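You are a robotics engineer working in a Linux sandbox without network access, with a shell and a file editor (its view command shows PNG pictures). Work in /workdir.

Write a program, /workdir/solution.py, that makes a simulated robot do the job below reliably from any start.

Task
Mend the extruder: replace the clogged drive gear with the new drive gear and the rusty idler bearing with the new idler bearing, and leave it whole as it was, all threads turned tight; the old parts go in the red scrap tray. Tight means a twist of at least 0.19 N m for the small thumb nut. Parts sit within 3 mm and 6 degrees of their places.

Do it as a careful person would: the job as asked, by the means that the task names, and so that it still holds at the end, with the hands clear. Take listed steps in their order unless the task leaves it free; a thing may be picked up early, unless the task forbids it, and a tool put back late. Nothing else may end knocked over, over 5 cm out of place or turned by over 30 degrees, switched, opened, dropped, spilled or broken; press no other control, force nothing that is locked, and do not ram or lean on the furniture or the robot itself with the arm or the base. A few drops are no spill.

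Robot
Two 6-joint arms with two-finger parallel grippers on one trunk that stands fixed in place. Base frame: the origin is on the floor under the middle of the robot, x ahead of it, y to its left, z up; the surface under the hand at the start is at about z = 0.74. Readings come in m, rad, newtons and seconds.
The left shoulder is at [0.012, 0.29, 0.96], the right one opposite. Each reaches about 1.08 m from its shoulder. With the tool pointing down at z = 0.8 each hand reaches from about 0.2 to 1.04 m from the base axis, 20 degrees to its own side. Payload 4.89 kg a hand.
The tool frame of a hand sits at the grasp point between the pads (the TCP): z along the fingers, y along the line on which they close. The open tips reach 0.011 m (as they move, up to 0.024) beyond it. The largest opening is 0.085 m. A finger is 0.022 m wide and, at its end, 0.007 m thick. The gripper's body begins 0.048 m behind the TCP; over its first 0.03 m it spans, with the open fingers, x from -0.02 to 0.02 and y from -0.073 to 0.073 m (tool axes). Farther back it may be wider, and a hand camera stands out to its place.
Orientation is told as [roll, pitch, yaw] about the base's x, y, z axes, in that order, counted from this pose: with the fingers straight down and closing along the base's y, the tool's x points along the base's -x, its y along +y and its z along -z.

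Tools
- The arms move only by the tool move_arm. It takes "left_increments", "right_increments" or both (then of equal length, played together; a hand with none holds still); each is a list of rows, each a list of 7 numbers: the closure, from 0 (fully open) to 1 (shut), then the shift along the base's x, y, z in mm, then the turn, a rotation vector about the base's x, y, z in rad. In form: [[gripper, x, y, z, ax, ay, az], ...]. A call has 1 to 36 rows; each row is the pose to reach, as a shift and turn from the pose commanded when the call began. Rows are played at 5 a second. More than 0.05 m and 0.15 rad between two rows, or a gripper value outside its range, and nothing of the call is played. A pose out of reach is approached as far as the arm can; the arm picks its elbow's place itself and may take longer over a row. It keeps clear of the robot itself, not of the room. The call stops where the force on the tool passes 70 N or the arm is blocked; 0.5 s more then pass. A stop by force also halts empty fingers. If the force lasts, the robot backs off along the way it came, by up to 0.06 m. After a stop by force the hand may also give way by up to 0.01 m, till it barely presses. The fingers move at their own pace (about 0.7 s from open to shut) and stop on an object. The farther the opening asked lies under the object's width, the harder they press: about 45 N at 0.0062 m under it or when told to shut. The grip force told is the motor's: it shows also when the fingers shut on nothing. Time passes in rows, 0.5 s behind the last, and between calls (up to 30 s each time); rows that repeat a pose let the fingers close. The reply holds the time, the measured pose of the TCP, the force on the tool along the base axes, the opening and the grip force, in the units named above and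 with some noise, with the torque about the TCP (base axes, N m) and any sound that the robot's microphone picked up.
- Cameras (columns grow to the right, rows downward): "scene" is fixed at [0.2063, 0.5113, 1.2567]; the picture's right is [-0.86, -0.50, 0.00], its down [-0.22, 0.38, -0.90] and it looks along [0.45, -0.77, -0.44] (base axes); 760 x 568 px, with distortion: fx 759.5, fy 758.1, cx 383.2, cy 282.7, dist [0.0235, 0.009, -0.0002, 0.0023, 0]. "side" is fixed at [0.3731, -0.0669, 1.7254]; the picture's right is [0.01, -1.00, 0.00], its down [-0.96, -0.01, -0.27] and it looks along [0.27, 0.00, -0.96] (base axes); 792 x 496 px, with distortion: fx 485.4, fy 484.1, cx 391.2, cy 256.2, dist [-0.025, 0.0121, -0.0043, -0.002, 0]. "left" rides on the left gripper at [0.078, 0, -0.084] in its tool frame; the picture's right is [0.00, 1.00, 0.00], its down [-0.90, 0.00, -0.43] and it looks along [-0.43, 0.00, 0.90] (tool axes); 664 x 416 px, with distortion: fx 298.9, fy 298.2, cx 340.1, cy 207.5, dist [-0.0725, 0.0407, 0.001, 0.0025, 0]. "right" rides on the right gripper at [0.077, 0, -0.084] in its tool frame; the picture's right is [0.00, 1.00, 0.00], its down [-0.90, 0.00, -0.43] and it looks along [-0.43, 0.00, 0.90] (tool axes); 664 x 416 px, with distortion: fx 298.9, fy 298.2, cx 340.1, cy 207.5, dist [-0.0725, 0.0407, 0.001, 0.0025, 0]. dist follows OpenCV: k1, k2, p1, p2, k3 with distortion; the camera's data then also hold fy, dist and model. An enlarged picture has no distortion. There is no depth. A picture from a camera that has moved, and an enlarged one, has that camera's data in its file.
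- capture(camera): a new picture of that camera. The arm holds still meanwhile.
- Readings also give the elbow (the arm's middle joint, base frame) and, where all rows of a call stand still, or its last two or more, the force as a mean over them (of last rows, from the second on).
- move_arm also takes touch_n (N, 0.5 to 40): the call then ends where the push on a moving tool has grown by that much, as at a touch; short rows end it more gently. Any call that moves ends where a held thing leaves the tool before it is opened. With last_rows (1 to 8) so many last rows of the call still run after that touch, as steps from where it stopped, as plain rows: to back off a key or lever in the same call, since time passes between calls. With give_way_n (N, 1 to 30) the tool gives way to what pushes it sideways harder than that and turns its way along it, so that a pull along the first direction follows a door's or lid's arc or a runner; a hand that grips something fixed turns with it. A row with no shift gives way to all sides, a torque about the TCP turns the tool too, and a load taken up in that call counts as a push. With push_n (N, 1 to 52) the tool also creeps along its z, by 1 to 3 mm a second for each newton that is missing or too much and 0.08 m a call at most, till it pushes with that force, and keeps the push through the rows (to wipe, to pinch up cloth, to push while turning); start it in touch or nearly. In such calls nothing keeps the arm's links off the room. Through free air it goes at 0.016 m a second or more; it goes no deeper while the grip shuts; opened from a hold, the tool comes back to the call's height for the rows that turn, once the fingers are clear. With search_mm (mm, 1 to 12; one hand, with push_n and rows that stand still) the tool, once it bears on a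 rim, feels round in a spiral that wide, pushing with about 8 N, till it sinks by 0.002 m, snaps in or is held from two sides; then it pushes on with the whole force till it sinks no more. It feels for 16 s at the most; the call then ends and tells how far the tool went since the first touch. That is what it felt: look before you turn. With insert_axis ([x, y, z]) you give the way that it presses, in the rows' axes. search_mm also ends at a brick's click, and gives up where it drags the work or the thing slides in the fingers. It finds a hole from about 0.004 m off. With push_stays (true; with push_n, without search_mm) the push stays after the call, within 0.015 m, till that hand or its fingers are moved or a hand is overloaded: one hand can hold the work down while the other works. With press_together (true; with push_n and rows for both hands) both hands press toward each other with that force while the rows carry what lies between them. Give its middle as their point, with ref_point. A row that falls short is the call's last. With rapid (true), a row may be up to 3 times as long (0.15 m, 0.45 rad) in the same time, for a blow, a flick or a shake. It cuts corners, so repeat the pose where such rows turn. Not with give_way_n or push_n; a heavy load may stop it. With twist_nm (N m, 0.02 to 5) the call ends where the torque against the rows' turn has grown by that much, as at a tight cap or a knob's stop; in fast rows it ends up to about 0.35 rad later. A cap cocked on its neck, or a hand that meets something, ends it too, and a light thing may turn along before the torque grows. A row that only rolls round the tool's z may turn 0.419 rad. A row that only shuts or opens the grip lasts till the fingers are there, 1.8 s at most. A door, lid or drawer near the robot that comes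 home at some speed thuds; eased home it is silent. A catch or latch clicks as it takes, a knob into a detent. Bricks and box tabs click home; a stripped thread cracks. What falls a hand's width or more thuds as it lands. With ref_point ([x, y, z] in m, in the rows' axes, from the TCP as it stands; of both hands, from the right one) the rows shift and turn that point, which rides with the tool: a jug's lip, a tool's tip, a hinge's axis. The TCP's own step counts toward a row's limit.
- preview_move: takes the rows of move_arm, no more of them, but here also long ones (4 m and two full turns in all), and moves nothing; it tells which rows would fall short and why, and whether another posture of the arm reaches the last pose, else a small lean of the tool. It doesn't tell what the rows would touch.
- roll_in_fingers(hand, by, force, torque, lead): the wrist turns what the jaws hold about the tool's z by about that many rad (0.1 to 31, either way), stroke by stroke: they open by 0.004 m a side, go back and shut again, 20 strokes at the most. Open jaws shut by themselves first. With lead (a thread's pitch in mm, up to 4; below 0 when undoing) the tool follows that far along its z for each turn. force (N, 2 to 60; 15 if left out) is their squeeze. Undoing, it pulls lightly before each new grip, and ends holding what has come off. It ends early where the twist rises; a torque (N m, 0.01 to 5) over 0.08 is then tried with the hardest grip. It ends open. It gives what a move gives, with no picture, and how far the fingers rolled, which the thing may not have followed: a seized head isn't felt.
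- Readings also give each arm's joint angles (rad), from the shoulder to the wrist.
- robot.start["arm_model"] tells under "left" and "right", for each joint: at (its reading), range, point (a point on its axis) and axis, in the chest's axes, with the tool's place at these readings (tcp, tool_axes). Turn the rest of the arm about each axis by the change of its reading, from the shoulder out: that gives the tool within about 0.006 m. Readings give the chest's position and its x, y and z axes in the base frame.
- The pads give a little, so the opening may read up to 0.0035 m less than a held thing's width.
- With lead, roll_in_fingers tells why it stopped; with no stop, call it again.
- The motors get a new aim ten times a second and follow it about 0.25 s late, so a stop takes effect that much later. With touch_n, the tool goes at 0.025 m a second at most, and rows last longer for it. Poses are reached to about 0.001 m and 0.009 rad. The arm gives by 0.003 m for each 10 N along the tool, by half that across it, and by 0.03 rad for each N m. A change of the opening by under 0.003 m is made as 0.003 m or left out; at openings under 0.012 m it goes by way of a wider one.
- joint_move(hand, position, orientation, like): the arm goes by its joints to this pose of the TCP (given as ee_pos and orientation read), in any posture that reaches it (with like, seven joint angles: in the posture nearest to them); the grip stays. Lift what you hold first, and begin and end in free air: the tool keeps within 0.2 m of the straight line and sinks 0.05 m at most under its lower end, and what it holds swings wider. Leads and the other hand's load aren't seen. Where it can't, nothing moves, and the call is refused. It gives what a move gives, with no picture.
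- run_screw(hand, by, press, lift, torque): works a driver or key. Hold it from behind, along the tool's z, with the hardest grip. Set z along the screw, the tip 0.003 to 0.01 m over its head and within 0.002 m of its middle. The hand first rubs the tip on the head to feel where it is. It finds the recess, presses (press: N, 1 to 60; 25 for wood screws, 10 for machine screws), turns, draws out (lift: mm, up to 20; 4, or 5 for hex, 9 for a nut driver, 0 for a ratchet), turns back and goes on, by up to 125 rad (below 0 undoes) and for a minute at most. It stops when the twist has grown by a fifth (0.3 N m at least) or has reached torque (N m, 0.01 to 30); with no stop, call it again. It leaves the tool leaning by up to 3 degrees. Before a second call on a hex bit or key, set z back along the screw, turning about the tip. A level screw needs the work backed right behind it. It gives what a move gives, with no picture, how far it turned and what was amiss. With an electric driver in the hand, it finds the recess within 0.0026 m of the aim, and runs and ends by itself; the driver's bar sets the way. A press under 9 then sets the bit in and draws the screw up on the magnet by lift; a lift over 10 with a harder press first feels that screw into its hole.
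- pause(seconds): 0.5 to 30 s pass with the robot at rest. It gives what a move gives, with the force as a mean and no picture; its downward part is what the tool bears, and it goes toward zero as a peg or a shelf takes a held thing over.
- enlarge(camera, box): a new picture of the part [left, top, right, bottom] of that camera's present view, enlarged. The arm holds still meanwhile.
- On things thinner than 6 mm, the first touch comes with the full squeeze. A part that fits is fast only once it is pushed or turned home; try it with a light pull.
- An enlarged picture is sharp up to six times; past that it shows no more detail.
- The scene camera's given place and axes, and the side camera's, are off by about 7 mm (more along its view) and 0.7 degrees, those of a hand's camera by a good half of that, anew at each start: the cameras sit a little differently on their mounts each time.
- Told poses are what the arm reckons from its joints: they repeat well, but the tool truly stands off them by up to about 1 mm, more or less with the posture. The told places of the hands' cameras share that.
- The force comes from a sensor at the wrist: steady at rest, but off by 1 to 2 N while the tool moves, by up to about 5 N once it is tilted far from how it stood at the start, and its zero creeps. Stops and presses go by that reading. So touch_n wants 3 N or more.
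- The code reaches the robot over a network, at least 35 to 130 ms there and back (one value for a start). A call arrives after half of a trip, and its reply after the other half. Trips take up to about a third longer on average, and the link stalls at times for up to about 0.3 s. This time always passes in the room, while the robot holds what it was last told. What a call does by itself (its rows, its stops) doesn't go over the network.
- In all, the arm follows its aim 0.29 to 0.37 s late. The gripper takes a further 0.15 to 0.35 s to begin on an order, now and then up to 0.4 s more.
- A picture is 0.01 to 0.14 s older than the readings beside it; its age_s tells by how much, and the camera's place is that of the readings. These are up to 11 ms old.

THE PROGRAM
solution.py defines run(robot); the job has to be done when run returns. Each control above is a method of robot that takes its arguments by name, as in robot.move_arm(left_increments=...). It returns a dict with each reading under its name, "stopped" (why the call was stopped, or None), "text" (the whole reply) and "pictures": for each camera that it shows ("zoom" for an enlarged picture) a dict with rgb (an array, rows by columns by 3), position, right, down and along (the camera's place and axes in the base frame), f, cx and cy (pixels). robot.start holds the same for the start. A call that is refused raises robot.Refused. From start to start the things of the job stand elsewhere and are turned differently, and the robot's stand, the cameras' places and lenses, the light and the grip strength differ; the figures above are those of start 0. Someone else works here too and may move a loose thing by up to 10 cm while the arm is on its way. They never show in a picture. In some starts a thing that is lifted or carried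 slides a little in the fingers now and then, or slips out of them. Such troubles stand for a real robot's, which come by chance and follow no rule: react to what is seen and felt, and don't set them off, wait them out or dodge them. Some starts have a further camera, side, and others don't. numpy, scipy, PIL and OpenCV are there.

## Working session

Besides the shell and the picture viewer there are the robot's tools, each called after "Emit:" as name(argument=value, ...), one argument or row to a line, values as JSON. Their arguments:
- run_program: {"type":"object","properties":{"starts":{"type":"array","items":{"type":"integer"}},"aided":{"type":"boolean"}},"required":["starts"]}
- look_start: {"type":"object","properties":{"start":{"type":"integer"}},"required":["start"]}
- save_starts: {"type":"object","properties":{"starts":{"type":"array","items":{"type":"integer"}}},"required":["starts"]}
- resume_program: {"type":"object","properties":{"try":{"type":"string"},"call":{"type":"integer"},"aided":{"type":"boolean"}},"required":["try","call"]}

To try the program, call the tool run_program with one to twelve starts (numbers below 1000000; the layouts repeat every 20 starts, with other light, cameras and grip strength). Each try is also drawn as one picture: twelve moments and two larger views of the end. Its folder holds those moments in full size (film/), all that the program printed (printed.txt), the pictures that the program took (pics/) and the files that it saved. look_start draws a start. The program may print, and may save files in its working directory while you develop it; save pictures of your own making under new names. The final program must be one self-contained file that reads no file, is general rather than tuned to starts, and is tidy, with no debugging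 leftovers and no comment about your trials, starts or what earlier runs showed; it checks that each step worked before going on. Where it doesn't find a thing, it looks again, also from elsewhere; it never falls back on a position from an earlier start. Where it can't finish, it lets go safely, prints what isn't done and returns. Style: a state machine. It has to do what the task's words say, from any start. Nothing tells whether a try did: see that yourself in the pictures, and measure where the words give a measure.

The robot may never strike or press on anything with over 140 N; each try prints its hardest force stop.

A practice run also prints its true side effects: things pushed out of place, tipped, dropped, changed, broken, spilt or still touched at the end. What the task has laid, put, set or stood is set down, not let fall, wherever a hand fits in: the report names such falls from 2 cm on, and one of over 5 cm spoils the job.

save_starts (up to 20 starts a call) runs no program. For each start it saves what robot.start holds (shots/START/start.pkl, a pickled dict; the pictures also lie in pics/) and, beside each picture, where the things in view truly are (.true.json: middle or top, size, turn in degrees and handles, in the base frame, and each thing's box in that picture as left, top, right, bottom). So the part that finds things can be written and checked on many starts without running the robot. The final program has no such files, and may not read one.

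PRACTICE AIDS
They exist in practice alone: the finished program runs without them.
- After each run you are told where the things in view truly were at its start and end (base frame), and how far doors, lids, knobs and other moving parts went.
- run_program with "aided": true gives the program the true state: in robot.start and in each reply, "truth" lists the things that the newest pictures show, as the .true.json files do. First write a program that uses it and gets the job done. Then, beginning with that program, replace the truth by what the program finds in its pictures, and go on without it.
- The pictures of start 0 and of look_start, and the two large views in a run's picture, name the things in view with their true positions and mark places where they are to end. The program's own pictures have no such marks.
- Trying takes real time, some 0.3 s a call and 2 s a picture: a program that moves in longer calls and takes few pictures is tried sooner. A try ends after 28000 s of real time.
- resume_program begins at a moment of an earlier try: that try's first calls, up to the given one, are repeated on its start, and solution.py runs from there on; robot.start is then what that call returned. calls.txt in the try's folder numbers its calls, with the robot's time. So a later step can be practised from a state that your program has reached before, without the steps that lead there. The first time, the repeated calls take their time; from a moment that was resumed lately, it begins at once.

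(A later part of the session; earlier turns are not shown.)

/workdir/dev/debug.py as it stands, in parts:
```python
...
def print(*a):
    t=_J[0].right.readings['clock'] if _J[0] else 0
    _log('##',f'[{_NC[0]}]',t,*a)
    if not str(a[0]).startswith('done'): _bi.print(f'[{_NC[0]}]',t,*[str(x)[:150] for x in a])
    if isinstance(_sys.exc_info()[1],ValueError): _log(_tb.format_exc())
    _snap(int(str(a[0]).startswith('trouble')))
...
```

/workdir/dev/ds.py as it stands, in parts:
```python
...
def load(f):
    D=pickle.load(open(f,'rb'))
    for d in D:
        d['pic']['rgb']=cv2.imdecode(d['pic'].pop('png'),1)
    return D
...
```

```bash
cd /workdir && python3 dev/lg.py 030_start305 386 572 170 "set_fingers|withdraw|q 0.[012]|wind_to|put_nut_on 14|rest"; python3 - <<'E'
import pickle
D=pickle.load(open('/workdir/runs/030_start305/data.pkl','rb')); last=None
for i,d in enumerate(D):
    if d['call']>340:
        s=[(t['centre'],t['tilt']) for t in d['truth'] if 'nut' in t['name'] and (t['centre'][1]<0.05 or t['centre'][2]<.8)]+[(t['centre'],t['yaw']) for t in d['truth'] if 'body' in t['name']]
        if s!=last and s: print(i,d['call'],s)
        last=s
E
```

```text
[386] pic #74 locate<measure_body<visit BODY q 0.77 [564.22,35.98,739.3] rpy [0.0,0.0,-105.6]
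[387] pic #75 look_at_peg<measure_nut<put_nut_on NUT q 0.93 [574.3,71.17,819.74] rpy [0.0,0.0,-84.0]
## [387] 827.2 trouble at 'tighten the second thumb nut': the second thumb nut takes no thread,so it has to be turned over
[389] 834.2 l move<travel<go 12  p [547.0,71.3,893.3] o [0.002,-0.4,0.0] F [0.2,-0.8,-0.9] Tz -0.01 w 45.9 0.0  
[390] pic #76 best_above_ground<fits<fits NUT q 0.86 [574.67,69.54,820.34] rpy [0.0,0.0,-84.4]
[391] 836.6 l move<pick<recover 7  p [555.6,69.8,875.4] o [0.002,-0.4,0.0] F [-0.5,-0.4,-0.2] Tz 0.0 w 38.1 0.0  
[392] pic #77 best_above_ground<fits<fits NUT q 0.82 [574.46,69.53,820.45] rpy [0.0,0.0,-84.2]
[393] 839.6 l feel<close_on<pick 10  p [566.8,69.6,848.4] o [0.002,-0.4,0.0] F [-0.3,-0.5,-0.8] Tz 0.0 w 38.1 0.1  
[395] 843.6 l move<pick<recover 10  p [566.4,69.7,893.3] o [0.002,-0.4,0.0] F [-0.6,-0.6,-1.8] Tz -0.02 w 24.8 44.0  
[396] 847.9 l move<travel<go 18  p [416.9,-1.7,810.7] o [0.0,1.002,1.196] F [-1.0,-0.0,-1.2] Tz 0.11 w 24.8 43.6  
[397] pic #78 measure_grip<set_down<park_part NUT q 0.95 [1.17,0.2,-18.39] rpy [159.2,2.2,-84.3]
[398] 849.0 l move<set_down<park_part 1  p [417.7,-0.3,786.0] o [-0.002,1.002,1.204] F [-0.8,0.0,-0.7] Tz 0.12 w 24.8 44.9  
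[399] 852.3 l feel<set_down<park_part 16  p [417.6,-0.2,764.6] e [-0.1,0.6,8.6] o [0.0,1.002,1.204] F [-1.6,-0.9,-0.3] Tz 0.16 w 24.8 43.1 STOP14 touch
[401] 854.3 l move<set_down<park_part 1  p [426.6,23.2,780.4] o [0.0,1.002,1.206] F [-1.0,0.2,-1.1] Tz 0.13 w 33.7 0.0  
[403] 861.7 r move<travel<go 14  p [387.9,-75.0,883.9] o [0.005,-0.4,1.201] F [0.0,0.6,0.5] Tz 0.01 w 45.9 0.1  
[404] pic #79 fallen_fits<fits<fits NUT q 0.96 [415.79,-9.66,751.48] rpy [-79.7,-83.0,148.9]
[405] 869.7 r move<pick<fetch 22  p [405.3,-36.2,794.9] o [0.005,-0.4,1.201] F [-0.2,0.2,0.4] Tz 0.01 w 38.1 0.0  
[406] pic #80 fallen_fits<fits<fits NUT q 0.95 [415.6,-10.39,752.3] rpy [-80.7,-83.4,150.2]
[407] 873.5 r feel<close_on<pick 10  p [409.9,-26.7,768.7] o [0.0,-0.407,1.209] F [0.5,0.3,0.8] Tz 0.05 w 38.1 0.0  
[409] 877.3 r move<pick<fetch 9  p [403.6,-42.6,809.4] o [-0.007,-0.402,1.213] F [-0.2,0.5,0.3] Tz -0.01 w 24.8 43.9  
[410] 883.2 r move<travel<go 26  p [430.2,-32.6,806.9] o [0.004,0.995,-1.194] F [0.5,-1.3,0.1] Tz -0.06 w 24.8 43.5  
[411] pic #81 measure_grip<set_down<park_part NUT q 0.9 [9.99,0.07,-21.77] rpy [-16.1,-64.7,18.2]
[412] 884.5 r move<set_down<park_part 2  p [429.8,-32.8,781.2] o [-0.002,0.996,-1.204] F [0.2,-1.5,0.5] Tz -0.09 w 24.8 43.7  
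[413] 887.5 r feel<set_down<park_part 16  p [430.1,-32.6,762.4] e [0.1,0.3,11.0] o [0.0,0.996,-1.202] F [-0.2,-1.2,1.3] Tz -0.13 w 24.8 44.0 STOP13 touch
[415] 889.7 r move<set_down<park_part 1  p [438.9,-56.5,778.6] o [0.002,0.997,-1.202] F [0.1,-1.4,-0.2] Tz -0.12 w 33.7 0.2  
[416] 893.2 r move<travel<go 14  p [425.3,-19.9,894.7] o [-1.046] F [0.9,-0.2,0.3] Tz 0.03 w 45.5 0.1  
[417] pic #82 best_above_ground<fits<fits NUT q 0.94 [425.07,-19.13,739.12] rpy [0.0,0.0,-60.3]
[418] 898.8 r move<pick<fetch 22  p [425.3,-20.0,794.5] o [-1.046] F [0.5,0.4,0.0] Tz 0.01 w 37.7 0.0  
[419] pic #83 best_above_ground<fits<fits NUT q 0.97 [425.27,-19.51,739.52] rpy [0.0,0.0,-60.4]
[420] 901.8 r feel<close_on<pick 10  p [425.4,-19.7,765.4] o [-1.046] F [0.8,-0.1,1.2] Tz 0.02 w 37.7 0.1  
## [421] DROP second thumb nut [556.0,60.0,884.0]
[422] 906.4 r move<travel<go 12  p [573.7,71.9,894.0] o [0.0] F [0.0,0.1,0.6] Tz 0.01 w 33.7 0.1  
[423] 907.9 r move<travel<go 1  p [573.7,71.8,894.1] o [-0.001] F [0.0,0.0,0.6] Tz 0.01 w 0.0 35.1  
## [423] 907.9 trouble at 'tighten the second thumb nut': the second thumb nut slipped out of the right hand
[425] 910.6 r move<travel<go 3  p [575.2,71.6,894.2] e [1.0,-0.0,-0.1] o [-0.001] F [0.1,0.2,1.0] Tz 0.0 w 50.0 0.0  
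[426] pic #84 locate<measure_body<visit BODY q 0.67 [564.65,35.95,739.3] rpy [0.0,0.0,-105.7]
[428] 913.7 r move<travel<go 9  p [570.6,-40.4,1160.3] o [-0.002,-0.049,0.0] F [-0.0,-0.4,1.1] Tz -0.01 w 84.7 0.2  
[429] pic #86 full
[431] pic #88 fallen_fits<fits<fits NUT q 0.45 [643.56,-153.19,762.34] rpy [-119.5,-66.9,33.8]
[432] pic #89 fallen_fits<fits<fits NUT q 0.48 [566.58,-276.75,755.9] rpy [-81.0,-71.3,-91.4]
[434] 929.3 r move<travel<go 5  p [600.0,-39.7,1160.0] o [-0.003,0.298,0.0] F [0.2,-0.5,1.0] Tz -0.02 w 84.7 0.1  
[435] pic #91 full
[436] pic #92 fallen_fits<fits<fits NUT q 0.46 [559.7,-165.31,757.75] rpy [-66.6,-77.5,73.4]
[437] pic #93 fallen_fits<fits<fits NUT q 0.5 [641.26,-150.51,774.79] rpy [-110.8,-62.0,24.7]
[438] pic #94 fallen_fits<fits<fits NUT q 0.48 [565.89,-274.58,760.18] rpy [-99.8,-67.1,-74.9]
[440] 946.1 r move<travel<go 8  p [538.2,20.4,949.6] o [0.543] F [0.9,0.7,0.2] Tz 0.02 w 84.7 0.0  
[441] pic #96 full
[442] pic #97 fallen_fits<fits<fits NUT q 0.36 [551.93,-138.83,762.66] rpy [-18.0,-57.4,114.8]
[443] pic #98 fallen_fits<fits<fits NUT q 0.31 [642.48,-146.53,751.92] rpy [-33.4,-60.3,135.1]
[445] pic #100 fallen_fits<fits<fits NUT q 0.3 [656.15,-204.27,749.37] rpy [-18.4,-54.6,-160.7]
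[446] pic #101 best_above_ground<fits<fits NUT q 0.93 [518.17,42.52,746.11] rpy [0.0,0.0,-0.0]
[448] 968.2 l move<travel<go 13  p [517.8,41.6,895.3] o [-0.262] F [0.5,-1.8,0.3] Tz 0.0 w 45.5 0.1  
[449] pic #102 best_above_ground<fits<fits NUT q 0.96 [517.53,40.35,747.7] rpy [0.0,0.0,-0.2]
[450] 973.5 l move<pick<recover 21  p [517.7,41.0,803.5] o [-0.262] F [0.2,-1.0,0.3] Tz -0.01 w 37.7 0.0  
[451] pic #103 best_above_ground<fits<fits NUT q 1.0 [517.24,40.39,748.55] rpy [0.0,0.0,-0.1]
[452] 976.5 l feel<close_on<pick 10  p [517.4,40.7,774.1] o [-0.262] F [0.5,-1.1,0.8] Tz -0.02 w 37.7 0.0  
[454] 981.9 l move<travel<go 16  p [425.1,-20.2,811.2] o [-0.262] F [-0.0,-0.7,0.0] Tz 0.0 w 24.8 43.9  
[455] pic #104 measure_grip<set_down<park_part NUT q 0.87 [0.65,0.14,-26.22] rpy [0.1,0.9,14.8]
[456] 983.0 l move<set_down<park_part 1  p [423.7,-19.9,786.5] o [-0.262] F [0.1,-1.0,0.3] Tz 0.0 w 24.8 44.1  
[457] 986.1 l feel<set_down<park_part 16  p [424.0,-20.2,766.6] e [-0.3,-0.2,9.9] o [-0.262] F [-0.8,-0.5,0.4] Tz 0.0 w 24.8 43.6 STOP13 touch
[459] 988.3 l move<set_down<park_part 1  p [424.2,-20.1,796.6] o [-0.262] F [0.1,-1.4,-0.4] Tz -0.01 w 33.7 0.1  
[461] 995.5 r move<travel<go 13  p [424.5,-19.5,894.4] o [-0.003] F [0.4,1.3,0.8] Tz 0.0 w 45.9 0.0  
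[462] pic #105 best_above_ground<fits<fits NUT q 0.95 [425.24,-18.52,739.05] rpy [0.0,0.0,-0.0]
[463] 1001.1 r move<pick<fetch 22  p [425.5,-19.0,795.1] o [-0.003] F [0.2,0.4,1.1] Tz 0.0 w 38.1 0.2  
[464] pic #106 best_above_ground<fits<fits NUT q 0.99 [425.22,-18.84,739.33] rpy [0.0,0.0,-0.0]
[465] 1004.1 r feel<close_on<pick 10  p [425.4,-18.9,765.3] o [-0.003] F [0.3,0.1,1.0] Tz 0.04 w 38.1 0.2  
[467] 1008.9 r move<travel<go 13  p [574.6,71.8,894.6] o [-0.003] F [0.0,0.2,0.6] Tz 0.0 w 24.8 44.4  
## [468] 1008.9 trouble at 'tighten the second thumb nut': the extruder is not where it was
## [468] DROP second thumb nut [462.0,3.0,834.0]
[469] 1011.9 r move<travel<go 8  p [425.0,-20.0,814.3] o [-0.004] F [-0.6,0.4,-0.3] Tz 0.0 w 33.7 0.0  
[470] 1013.2 r move<travel<go 1  p [425.1,-19.9,814.4] o [-0.004] F [-0.6,0.4,-0.2] Tz 0.01 w 0.0 35.2  
## [470] 1013.2 trouble at 'tighten the second thumb nut': the second thumb nut slipped out of the right hand
[475] 1022.8 r move<travel<go 11  p [570.2,-40.3,1159.8] o [-0.005,-0.046,0.002] F [0.5,0.3,1.1] Tz -0.02 w 85.1 0.2  
[476] pic #108 full
[478] 1025.7 r move<travel<go 3  p [570.0,-40.4,1159.7] o [0.0,-0.052,0.002] F [0.4,0.3,0.6] Tz 0.0 w 85.1 0.0  
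[479] pic #110 full
[480] pic #111 fallen_fits<fits<fits NUT q 0.45 [552.74,-167.78,752.49] rpy [-82.2,-66.0,-90.3]
[481] pic #112 fallen_fits<fits<fits NUT q 0.5 [645.85,-154.48,755.92] rpy [-120.3,-67.5,34.5]
[482] pic #113 fallen_fits<fits<fits NUT q 0.47 [567.28,-278.78,751.68] rpy [-79.3,-73.5,-93.3]
[484] 1042.2 r move<travel<go 5  p [599.8,-39.8,1160.1] o [-0.007,0.297,0.0] F [-0.4,-0.9,1.0] Tz -0.07 w 85.1 0.0  
[485] pic #115 full
[486] pic #116 best_above_ground<fits<fits NUT q 0.91 [376.8,71.03,736.29] rpy [0.0,0.0,9.0]
[488] 1049.1 l move<travel<go 12  p [376.2,71.2,895.6] o [-0.007] F [0.2,-2.0,-0.2] Tz -0.01 w 45.5 0.1  
[489] pic #117 best_above_ground<fits<fits NUT q 0.97 [378.28,69.18,739.71] rpy [0.0,0.0,8.7]
[490] 1054.6 l move<pick<fetch 22  p [378.4,68.8,796.3] o [0.004] F [-0.2,-1.2,0.4] Tz -0.01 w 37.7 0.1  
[491] pic #118 best_above_ground<fits<fits NUT q 0.98 [377.85,69.27,740.34] rpy [0.0,0.0,8.7]
[492] 1057.7 l feel<close_on<pick 10  p [378.3,69.2,766.3] o [0.004] F [-0.6,-0.3,0.3] Tz -0.01 w 37.7 0.1  
[494] 1062.4 l move<travel<go 13  p [556.2,78.4,895.6] o [0.002] F [0.1,-0.8,0.1] Tz -0.02 w 24.8 43.9  
[495] pic #119 locate<measure_body<visit BODY q 0.81 [540.1,43.31,740.3] rpy [0.0,0.0,-115.5]
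[496] pic #120 measure_grip<put_on<put_nut_on NUT q 0.92 [0.51,0.17,-26.36] rpy [-0.1,-1.2,8.8]
[497] 1064.4 l move<put_on<put_nut_on 4  p [556.4,77.2,865.7] o [-0.005,0.021,0.002] F [-0.3,-0.9,0.4] Tz 0.0 w 24.8 44.5  
[498] 1066.9 l feel<put_on<put_nut_on 9  p [556.1,76.8,852.9] o [-0.005,0.021,0.002] F [0.3,-0.5,-0.3] Tz 0.01 w 24.8 43.7  
[500] 1069.9 l move<travel<go 5  p [556.0,76.9,895.4] o [0.0] F [-0.0,-1.2,-0.6] Tz -0.02 w 35.5 0.0  
[501] pic #121 locate<measure_body<visit BODY q 0.89 [539.81,43.53,740.3] rpy [0.0,0.0,-115.5]
[502] pic #122 look_at_peg<measure_nut<put_nut_on NUT q 0.91 [555.64,76.65,819.6] rpy [0.0,0.0,-97.2]
[504] 1075.0 l feel<close_on<grip_nut 9  p [555.7,76.7,846.0] o [2.263] F [-0.1,-2.6,0.7] Tz -0.01 w 35.5 0.2  
[518] 1116.3 l move<travel<go 22  p [555.5,76.8,895.5] o [-0.002] F [-0.0,-1.0,-0.2] Tz -0.01 w 34.0 0.0  
[519] pic #123 locate<measure_body<visit BODY q 0.88 [539.96,43.61,740.3] rpy [0.0,0.0,-115.4]
[520] pic #124 look_at_peg<measure_nut<put_nut_on NUT q 0.96 [555.94,76.94,820.33] rpy [0.0,0.0,-86.3]
## [520] 1116.3 trouble at 'tighten the second thumb nut': the second thumb nut takes no thread,so it has to be turned over
[521] 1118.4 l move<travel<go 5  p [528.8,76.8,893.5] o [0.0,-0.401,0.0] F [-0.5,-1.1,-0.3] Tz -0.02 w 45.1 0.1  
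[522] pic #125 best_above_ground<fits<fits NUT q 0.84 [556.34,76.77,820.28] rpy [0.0,0.0,-86.5]
[523] 1120.7 l move<pick<recover 7  p [537.2,77.3,875.5] o [0.0,-0.401,0.0] F [-0.5,-0.6,-0.5] Tz -0.01 w 37.4 0.1  
[524] pic #126 best_above_ground<fits<fits NUT q 0.8 [556.12,77.07,820.44] rpy [0.0,0.0,-86.5]
[525] 1123.6 l feel<close_on<pick 10  p [548.8,76.8,847.7] o [0.0,-0.401,0.0] F [-1.1,-0.2,-0.6] Tz -0.02 w 37.4 0.1  
[527] 1127.5 l move<pick<recover 10  p [548.6,77.1,892.9] o [0.0,-0.401,0.0] F [-1.3,-0.8,-0.1] Tz -0.01 w 24.8 43.7  
## [527] DROP second thumb nut [417.0,88.0,815.0]
[528] 1131.6 l move<travel<go 17  p [417.7,88.3,810.0] o [0.001,0.998,1.203] F [-0.7,0.1,-0.8] Tz 0.1 w 33.7 0.0  
[529] 1133.1 l move<travel<go 1  p [417.7,88.3,810.0] o [0.001,0.998,1.203] F [-0.5,0.2,-0.6] Tz 0.08 w 0.0 35.5  
## [529] 1133.1 trouble at 'tighten the second thumb nut': the second thumb nut slipped out of the left hand
[535] 1146.5 r move<travel<go 12  p [570.0,-39.8,1159.3] o [-0.002,-0.049,-0.004] F [0.4,0.8,0.5] Tz -0.02 w 85.1 0.2  
[536] pic #127 full
[537] pic #128 best_above_ground<fits<fits NUT q 0.95 [460.52,143.61,737.16] rpy [0.0,0.0,30.2]
[539] 1152.9 l move<travel<go 11  p [459.8,143.2,894.6] o [0.0] F [0.1,-1.1,0.0] Tz -0.01 w 45.9 0.1  
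[540] pic #129 best_above_ground<fits<fits NUT q 0.96 [461.28,141.27,739.71] rpy [0.0,0.0,30.0]
[541] 1158.2 l move<pick<fetch 22  p [461.0,141.9,795.4] o [0.0] F [-0.0,-0.9,0.2] Tz 0.0 w 38.1 0.1  
[542] pic #130 best_above_ground<fits<fits NUT q 0.98 [461.09,141.43,740.08] rpy [0.0,0.0,29.9]
[543] 1161.1 l feel<close_on<pick 10  p [461.0,141.7,765.3] o [0.0] F [-0.3,-1.5,0.6] Tz -0.01 w 38.1 0.0  
[545] 1165.5 l move<travel<go 11  p [555.6,77.0,895.2] o [0.0] F [-0.1,-1.2,-0.1] Tz 0.0 w 24.8 44.2  
[546] pic #131 locate<measure_body<visit BODY q 0.89 [539.92,43.5,740.3] rpy [0.0,0.0,-115.5]
[547] pic #132 measure_grip<put_on<put_nut_on NUT q 0.95 [0.74,0.11,-25.47] rpy [-0.8,-1.2,29.9]
[548] 1167.3 l move<put_on<put_nut_on 4  p [555.9,77.2,864.7] o [0.007,0.024,0.0] F [0.1,-1.3,0.1] Tz -0.01 w 24.8 43.9  
[549] 1169.8 l feel<put_on<put_nut_on 9  p [556.2,76.8,852.1] o [0.002,0.031,0.0] F [0.4,-0.9,1.1] Tz -0.01 w 24.8 44.0  
[551] 1173.2 l move<travel<go 5  p [555.5,76.4,894.9] o [0.0] F [0.2,-0.2,-0.2] Tz -0.02 w 35.5 0.1  
[552] pic #133 locate<measure_body<visit BODY q 0.91 [539.94,43.4,740.3] rpy [0.0,0.0,-115.5]
[553] pic #134 look_at_peg<measure_nut<put_nut_on NUT q 0.98 [555.9,76.92,820.23] rpy [0.0,0.0,-113.6]
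[555] 1178.2 l feel<close_on<grip_nut 9  p [556.4,76.6,846.1] o [2.26] F [-0.1,-0.5,-0.2] Tz 0.0 w 35.5 0.0  
[569] 1218.7 l move<travel<go 22  p [556.0,76.4,895.8] o [-0.003] F [0.0,-1.0,-0.5] Tz -0.02 w 34.0 0.0  
[570] pic #135 locate<measure_body<visit BODY q 0.83 [540.11,43.6,740.3] rpy [0.0,0.0,-115.5]
[571] pic #136 look_at_peg<measure_nut<put_nut_on NUT q 0.91 [555.94,76.83,819.8] rpy [0.0,0.0,-103.7]
## [571] 1218.7 trouble at 'tighten the second thumb nut': the second thumb nut takes no thread,so it has to be turned over
## [572] 1221.9 NOT DONE: tighten the second thumb nut
## [572] 1221.9 NOT DONE: check that the first thumb nut is still tight
## [572] 1221.9 NOT DONE: check that the old parts are in the scrap tray

62 341 [([0.486, -0.097, 0.746], 0), ([0.554, 0.0, 0.826], 0), ([0.564, 0.035, 0.787], -106.0)]
70 362 [([0.554, 0.0, 0.826], 0), ([0.564, 0.035, 0.787], -106.0)]
78 397 [([0.411, -0.02, 0.8], 100), ([0.554, 0.0, 0.826], 0), ([0.564, 0.035, 0.787], -106.0)]
79 404 [([0.413, -0.017, 0.753], 90), ([0.554, 0.0, 0.826], 0), ([0.564, 0.035, 0.787], -106.0)]
81 411 [([0.425, -0.02, 0.793], 10), ([0.554, 0.0, 0.826], 0), ([0.564, 0.035, 0.787], -106.0)]
82 417 [([0.425, -0.02, 0.746], 0), ([0.554, 0.0, 0.826], 0), ([0.564, 0.035, 0.787], -106.0)]
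84 426 [([0.518, 0.041, 0.754], 0), ([0.554, 0.0, 0.826], 0), ([0.564, 0.035, 0.787], -106.0)]
104 455 [([0.426, -0.019, 0.791], 2), ([0.524, 0.011, 0.826], 0), ([0.54, 0.044, 0.787], -115.0)]
105 462 [([0.425, -0.019, 0.746], 0), ([0.524, 0.011, 0.826], 0), ([0.54, 0.044, 0.787], -115.0)]
107 468 [([0.524, 0.011, 0.826], 0), ([0.54, 0.044, 0.787], -115.0)]
108 476 [([0.378, 0.07, 0.746], 180), ([0.524, 0.011, 0.826], 0), ([0.54, 0.044, 0.787], -115.0)]
119 495 [([0.524, 0.011, 0.826], 0), ([0.54, 0.044, 0.787], -115.0)]
131 546 [([0.524, 0.011, 0.826], 0), ([0.54, 0.044, 0.787], -115.0)]
135 570 [([0.524, 0.011, 0.826], 0), ([0.54, 0.044, 0.787], -116.0)]
```

```bash
cd /workdir && ls && wc -l src/*.py && cat src/p0_head.py && cat src/p1_shapes.py
```

```text
build.sh
dev
pics
runs
shots
solution.py
src
start0
  104 src/p0_head.py
  204 src/p1_shapes.py
  316 src/p2_vision.py
  187 src/p3_arm.py
  140 src/p4_things.py
  809 src/p5_job.py
 1760 total
"""Mend the extruder: swap its drive gear and its idler bearing for the new ones.

Everything is found with the hand cameras, by fitting outline models to the
edges in their pictures.  A state machine (class Job) takes the extruder apart,
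swaps the parts and puts it together again, and checks each step as it goes.
Lengths are in metres, angles in radians, forces in newtons.
"""
from collections import namedtuple
from copy import copy
from itertools import islice, product

import cv2
import numpy as np
from scipy.spatial.transform import Rotation

MM = 0.001
UP = np.array([0.0, 0.0, 1.0])
TABLE = 0.74


# --------------------------------------------------------------------------
# Poses
# --------------------------------------------------------------------------

def turn(vector):
    return Rotation.from_rotvec(vector).as_matrix()


def turn_vector(matrix):
    return Rotation.from_matrix(matrix).as_rotvec()


def wrap(angle, period=2 * np.pi):
    return (angle + period / 2) % period - period / 2


def heading(angle):
    return np.array([np.cos(angle), np.sin(angle), 0.0])


def norm(vector):
    return np.linalg.norm(vector, axis=-1)


def apart(a, b):
    """Distance between two points as seen from above."""
    return norm(np.asarray(a)[..., :2] - np.asarray(b)[..., :2])


def at_height(point, z):
    return np.r_[point[:2], z]


def padded(points, margin):
    return np.vstack([points + margin * heading(angle) for angle in np.arange(4) * np.pi / 2])


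class Pose:
    """A frame: its origin `at` and its `axes` (columns)."""

    def __init__(self, at, axes=np.eye(3)):
        self.at = np.array(at, float)
        self.axes = axes

    @staticmethod
    def level(at, yaw, pitch=0.0):
        return Pose(at, turn(yaw * UP) @ turn([0.0, pitch, 0.0]))

    @property
    def yaw(self):
        return np.arctan2(-self.axes[0, 1], self.axes[1, 1])

    @property
    def tilt(self):
        return np.arccos(np.clip(self.axes[2, 2], -1.0, 1.0))

    def __call__(self, points):
        return np.asarray(points, float) @ self.axes.T + self.at

    def __mul__(self, other):
        return Pose(self(other.at), self.axes @ other.axes)

    def inverse(self):
        return Pose(-self.axes.T @ self.at, self.axes.T)

    def nudged(self, step):
        """Shifted by step[:3] and turned about its origin by step[3:]."""
        return Pose(self.at + step[:3], turn(step[3:]) @ self.axes)

    def raised(self, rise):
        return Pose(self.at + rise * UP, self.axes)

    def backed(self, distance):
        """Shifted along its own z."""
        return self * Pose(distance * UP)

    def angle_to(self, other):
        return norm(turn_vector(other.axes @ self.axes.T))


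ORIGIN = Pose([0, 0, 0])
HALF_TURN = Pose.level(ORIGIN.at, np.pi)


# --------------------------------------------------------------------------
# Shapes.  Each thing is a set of upright prisms, in a frame at its foot.
# --------------------------------------------------------------------------

LOBE = 2 * np.pi / 10


class Prism(namedtuple("Prism", "x y half_x half_y corner low high")):
    """An upright prism on a rectangle with rounded corners."""

    def side_distance(self, points):
        dx = np.abs(points[..., 0] - self.x) - self.half_x + self.corner
        dy = np.abs(points[..., 1] - self.y) - self.half_y + self.corner
        outside = np.hypot(np.maximum(dx, 0), np.maximum(dy, 0))
        return outside + np.minimum(np.maximum(dx, dy), 0) - self.corner

    def distance(self, points):
        side = self.side_distance(points)
        rise = np.maximum(self.low - points[..., 2], points[..., 2] - self.high)
        outside = np.hypot(np.maximum(side, 0), np.maximum(rise, 0))
        return outside + np.minimum(np.maximum(side, rise), 0)

    def hides(self, points, eye, margin):
        """Which points it hides, or nearly hides, from an eye."""
        rays = (eye - points) / norm(eye - points)[:, None] + 1e-9
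        box = np.array([[self.x - self.half_x - margin, self.y - self.half_y - margin, self.low],
                        [self.x + self.half_x + margin, self.y + self.half_y + margin, self.high]])
        crossings = (box[:, None] - points) / rays
        enter = np.maximum(crossings.min(axis=0).max(axis=1), 3 * MM)
        leave = crossings.max(axis=0).min(axis=1)
        within = points + rays * np.linspace(enter, leave, 6)[:, :, None]
        return (enter < leave) & (self.side_distance(within) < margin).any(axis=0)

    def outline(self, step):
        """Points round it, about `step` apart, and their outward normals."""
        points, normals = [], []
        core = np.array([self.half_x, self.half_y]) - self.corner
        corners = core * np.array([[1, 1], [-1, 1], [-1, -1], [1, -1], [1, 1]])
        arc = int(np.ceil(np.pi / 2 * self.corner / step))
        if not core.any():
            arc = max(arc, 6)
        for i in range(4):
            for angle in (i + (np.arange(arc) + 0.5) / max(arc, 1)) * np.pi / 2:
                normals.append(heading(angle))
                points.append(corners[i] + self.corner * normals[-1][:2])
            count = int(round(norm(corners[i + 1] - corners[i]) / step))
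            for share in (np.arange(count) + 0.5) / max(count, 1):
                normals.append(heading((i + 1) * np.pi / 2))
                points.append(corners[i] + share * (corners[i + 1] - corners[i])
                              + self.corner * normals[-1][:2])
        return np.array(points) + [self.x, self.y], np.array(normals)

    def shell(self, step):
        """Points round it at its bottom, middle and top."""
        rim = self.outline(step)[0] if self.corner else np.array(list(product(
            self.x + self.half_x * np.linspace(-1, 1, 2 + int(self.half_x / step)),
            self.y + self.half_y * np.linspace(-1, 1, 2 + int(self.half_y / step)))))
        return np.vstack([np.c_[rim, np.full(len(rim), z)] for z in np.linspace(self.low, self.high, 3)])

    def moved(self, shift):
        return self._replace(x=self.x + shift[0], y=self.y + shift[1],
                             low=self.low + shift[2], high=self.high + shift[2])


class Knob(Prism):
    """A round prism with ten lobes, as the thumb nuts have."""

    def outline(self, step):
        def rim(angles):
            from_tip = np.degrees(np.abs(wrap(angles, LOBE)))
            depth = np.interp(from_tip, [4.5, 9, 13.5, 18], [0, 0.58, 1.08, 1.18]) * MM
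            return (self.corner - depth)[:, None] * np.c_[np.cos(angles), np.sin(angles)]

        angles = np.arange(80) * LOBE / 8
        normals = np.cross(np.c_[rim(angles + 0.03) - rim(angles - 0.03), 0 * angles], UP)
        return rim(angles) + [self.x, self.y], normals / norm(normals)[:, None]


def block(x, y, half_x, half_y, corner, low, high):
    """A prism, from measures in millimetres."""
    return Prism(*(MM * np.array([x, y, half_x, half_y, corner, low, high], float)))


def rod(x, radius, low, high):
    return block(x, 0, radius, radius, radius, low, high)


def ring(x, radius, height):
    return rod(x, radius, height, height)


class Shape:
    """`edges` are the prisms whose outlines show; `solids` take up room."""

    def __init__(self, edges, solids, step=1.5 * MM):
        self.edges, self.solids, self.step = edges, solids, step
        outlines = [prism.outline(step) for prism in edges]
        counts = [len(points) for points, _ in outlines]
        self.owner = np.repeat(np.arange(len(edges)), counts)
        self.points = np.vstack([points for points, _ in outlines])
        self.normals = np.vstack([normals for _, normals in outlines])
        self.lows = np.repeat([prism.low for prism in edges], counts)
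        self.highs = np.repeat([prism.high for prism in edges], counts)

    def rims(self, eye):
        """Where a face that is turned to the eye meets one that is not: points, tangents and owners."""
        facing = np.sum(self.normals[:, :2] * (eye[:2] - self.points), axis=1) > 0
        for heights, shown in ((self.highs, eye[2] > self.highs), (self.lows, eye[2] < self.lows)):
            some = facing != shown
            yield np.c_[self.points[some], heights[some]], np.cross(UP, self.normals[some]), self.owner[some]

    def flanks(self, eye):
        """Where the rounded sides turn away from the eye, in the same form."""
        for number, prism in enumerate(self.edges):
            sight = np.array([prism.x, prism.y, prism.high]) - eye
            count = int((prism.high - prism.low) * norm(sight[:2]) / norm(sight) / self.step)
            if count and prism.corner and prism.side_distance(eye) > 0:
                rim = self.points[self.owner == number]
                bearings = np.angle((rim - eye[:2]) @ [1, 1j] / (sight[0] + 1j * sight[1]))
                heights = prism.low + (np.arange(count) + 0.5) / count * (prism.high - prism.low)
                for point in rim[[bearings.argmin(), bearings.argmax()]]:
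                    yield np.c_[np.tile(point, (count, 1)), heights], np.tile(UP, (count, 1)), np.full(count, number)

    def silhouette(self, eye):
        """The outline points that an eye sees, and their tangents."""
        points, tangents, owners = (np.concatenate(lists) for lists in zip(*self.rims(eye), *self.flanks(eye)))
        seen = np.ones(len(points), bool)
        for solid in self.solids:
            own = np.array([edge[:4] == solid[:4] and edge.low < edge.high for edge in self.edges])
            seen &= own[owners] | ~solid.hides(points, eye, 0.8 * MM)
        return points[seen], tangents[seen]


def both(make):
    return [make(-1), make(1)]


def wheel(rim, height, rings):
    """A round part whose two faces are alike; each ring is a radius and how far it stands proud, in millimetres."""
    faces = [ring(0, radius, z) for radius, proud in rings for z in (height + proud, -proud)]
    return Shape([rim] + faces, [rim._replace(low=0.0, high=height * MM)], MM)


STUD_X, PEG_X = 37, 11
DECK_TOP, FITTING_TOP, PEG_TOP, COVER_TOP, STUD_TOP = 54 * MM, 65 * MM, 72 * MM, 80 * MM, 95 * MM
TRAY_FLOOR = 4 * MM

# The extruder's x runs from the drive gear's end to the idler bearing's end.
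BASE = block(0, 0, 60, 50, 8.5, 0, 8)
DECK = block(0, 0, 46.6, 23.9, 6.3, 47.2, 52.7)
BODY_EDGES = ([block(0, 0, 60, 50, 8.5, 6.9, 6.9), DECK]
              + both(lambda end: ring(end * STUD_X, 2, 95.3)))
PEG_EDGES = [ring(-PEG_X, 1.6, 72.3), ring(PEG_X, 2.9, 71.8)]
BODY_SOLIDS = ([BASE, block(0, 0, 36, 25, 2, 8, 48), DECK,
                rod(-PEG_X, 2.5, 54, 71.5), rod(PEG_X, 4, 54, 71)]
               + both(lambda end: rod(end * STUD_X, 3, 54, 94.5))
               + both(lambda side: block(0, side * 30, 4, 14, 0, 54, 65)))

COVER_PLATE = block(0, 0, 46.1, 16.1, 8.6, 21, 25.8)
COVER_LEGS = both(lambda end: rod(end * STUD_X, 6.5, 0, 21))
COVER = Shape([COVER_PLATE]
              + [ring(end * x, radius, height) for x, radius, height in
                 ((PEG_X, 6.9, 26), (STUD_X, 3.6, 26), (PEG_X, 6.9, 20.9), (STUD_X, 3.6, 0)) for end in (-1, 1)]
              + COVER_LEGS, [COVER_PLATE] + COVER_LEGS)
NUT = wheel(Knob(*rod(0, 12.75, 0.4, 11.6)), 12, [(4.84, 0.3), (3.2, 0.3)])
GEAR = wheel(rod(0, 9, 0, 14), 14, [(9, 0), (2.6, 0)])
BEARING = wheel(rod(0, 11, 1, 9), 10, [(9.55, 0.1), (5.5, 0.1), (4, -0.6)])


def tray(half_x, half_y, wall, height):
    walls = (both(lambda side: block(side * (half_x - wall / 2), 0, wall / 2, half_y, 0, 0, height))
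             + both(lambda side: block(0, side * (half_y - wall / 2), half_x, wall / 2, 0, 0, height)))
    return Shape([block(0, 0, half_x, half_y, 0, 0, height)], walls, 5 * MM)


SCRAP_TRAY = tray(69.3, 54.3, 5.5, 24)
SPARES_TRAY = tray(100, 80, 5, 9)

# The leaflet leans back: its x runs up the sheet from the middle of its foot.
LEAFLET_SLOPE = np.radians(60)
LEAFLET = Shape([block(153, 0, 148, 210, 0, 0, 0)], [block(153, 0, 153, 210, 0, -150, 0)], 5 * MM)


def finger_length(opening):
    """How far the finger tips reach beyond the grasp point."""
    return np.interp(opening, [0.02, 0.03, 0.04, 0.06, 0.085],
                     [0.024, 0.0234, 0.0224, 0.0189, 0.0108])


def finger_solids(opening):
    """The fingers in the hand frame: z runs up them, y is the way they close."""
    gap, tip = opening / 2 / MM, -finger_length(opening) / MM
    return ([block(0, 0, 20, max(60, gap + 33), 0, tip + 60, 78)]
            + both(lambda side: block(0, side * (gap + 3.7), 11, 3.7, 0, tip, tip + 38))
            + both(lambda side: block(0, side * (gap + 10), 10, 4.5, 0, tip + 11, tip + 38))
            + both(lambda side: block(0, side * (gap + 17), 15, 15, 0, tip + 32, tip + 60)))


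def hand_points(opening):
    """Points all over the gripper, its camera and the wrist."""
    rest = [rod(0, 42, 78, 170), rod(0, 55, 170, 290), block(-85, 0, 25, 25, 0, 70, 125)]
    return np.vstack([prism.shell(8 * MM) for prism in finger_solids(opening) + rest])
```

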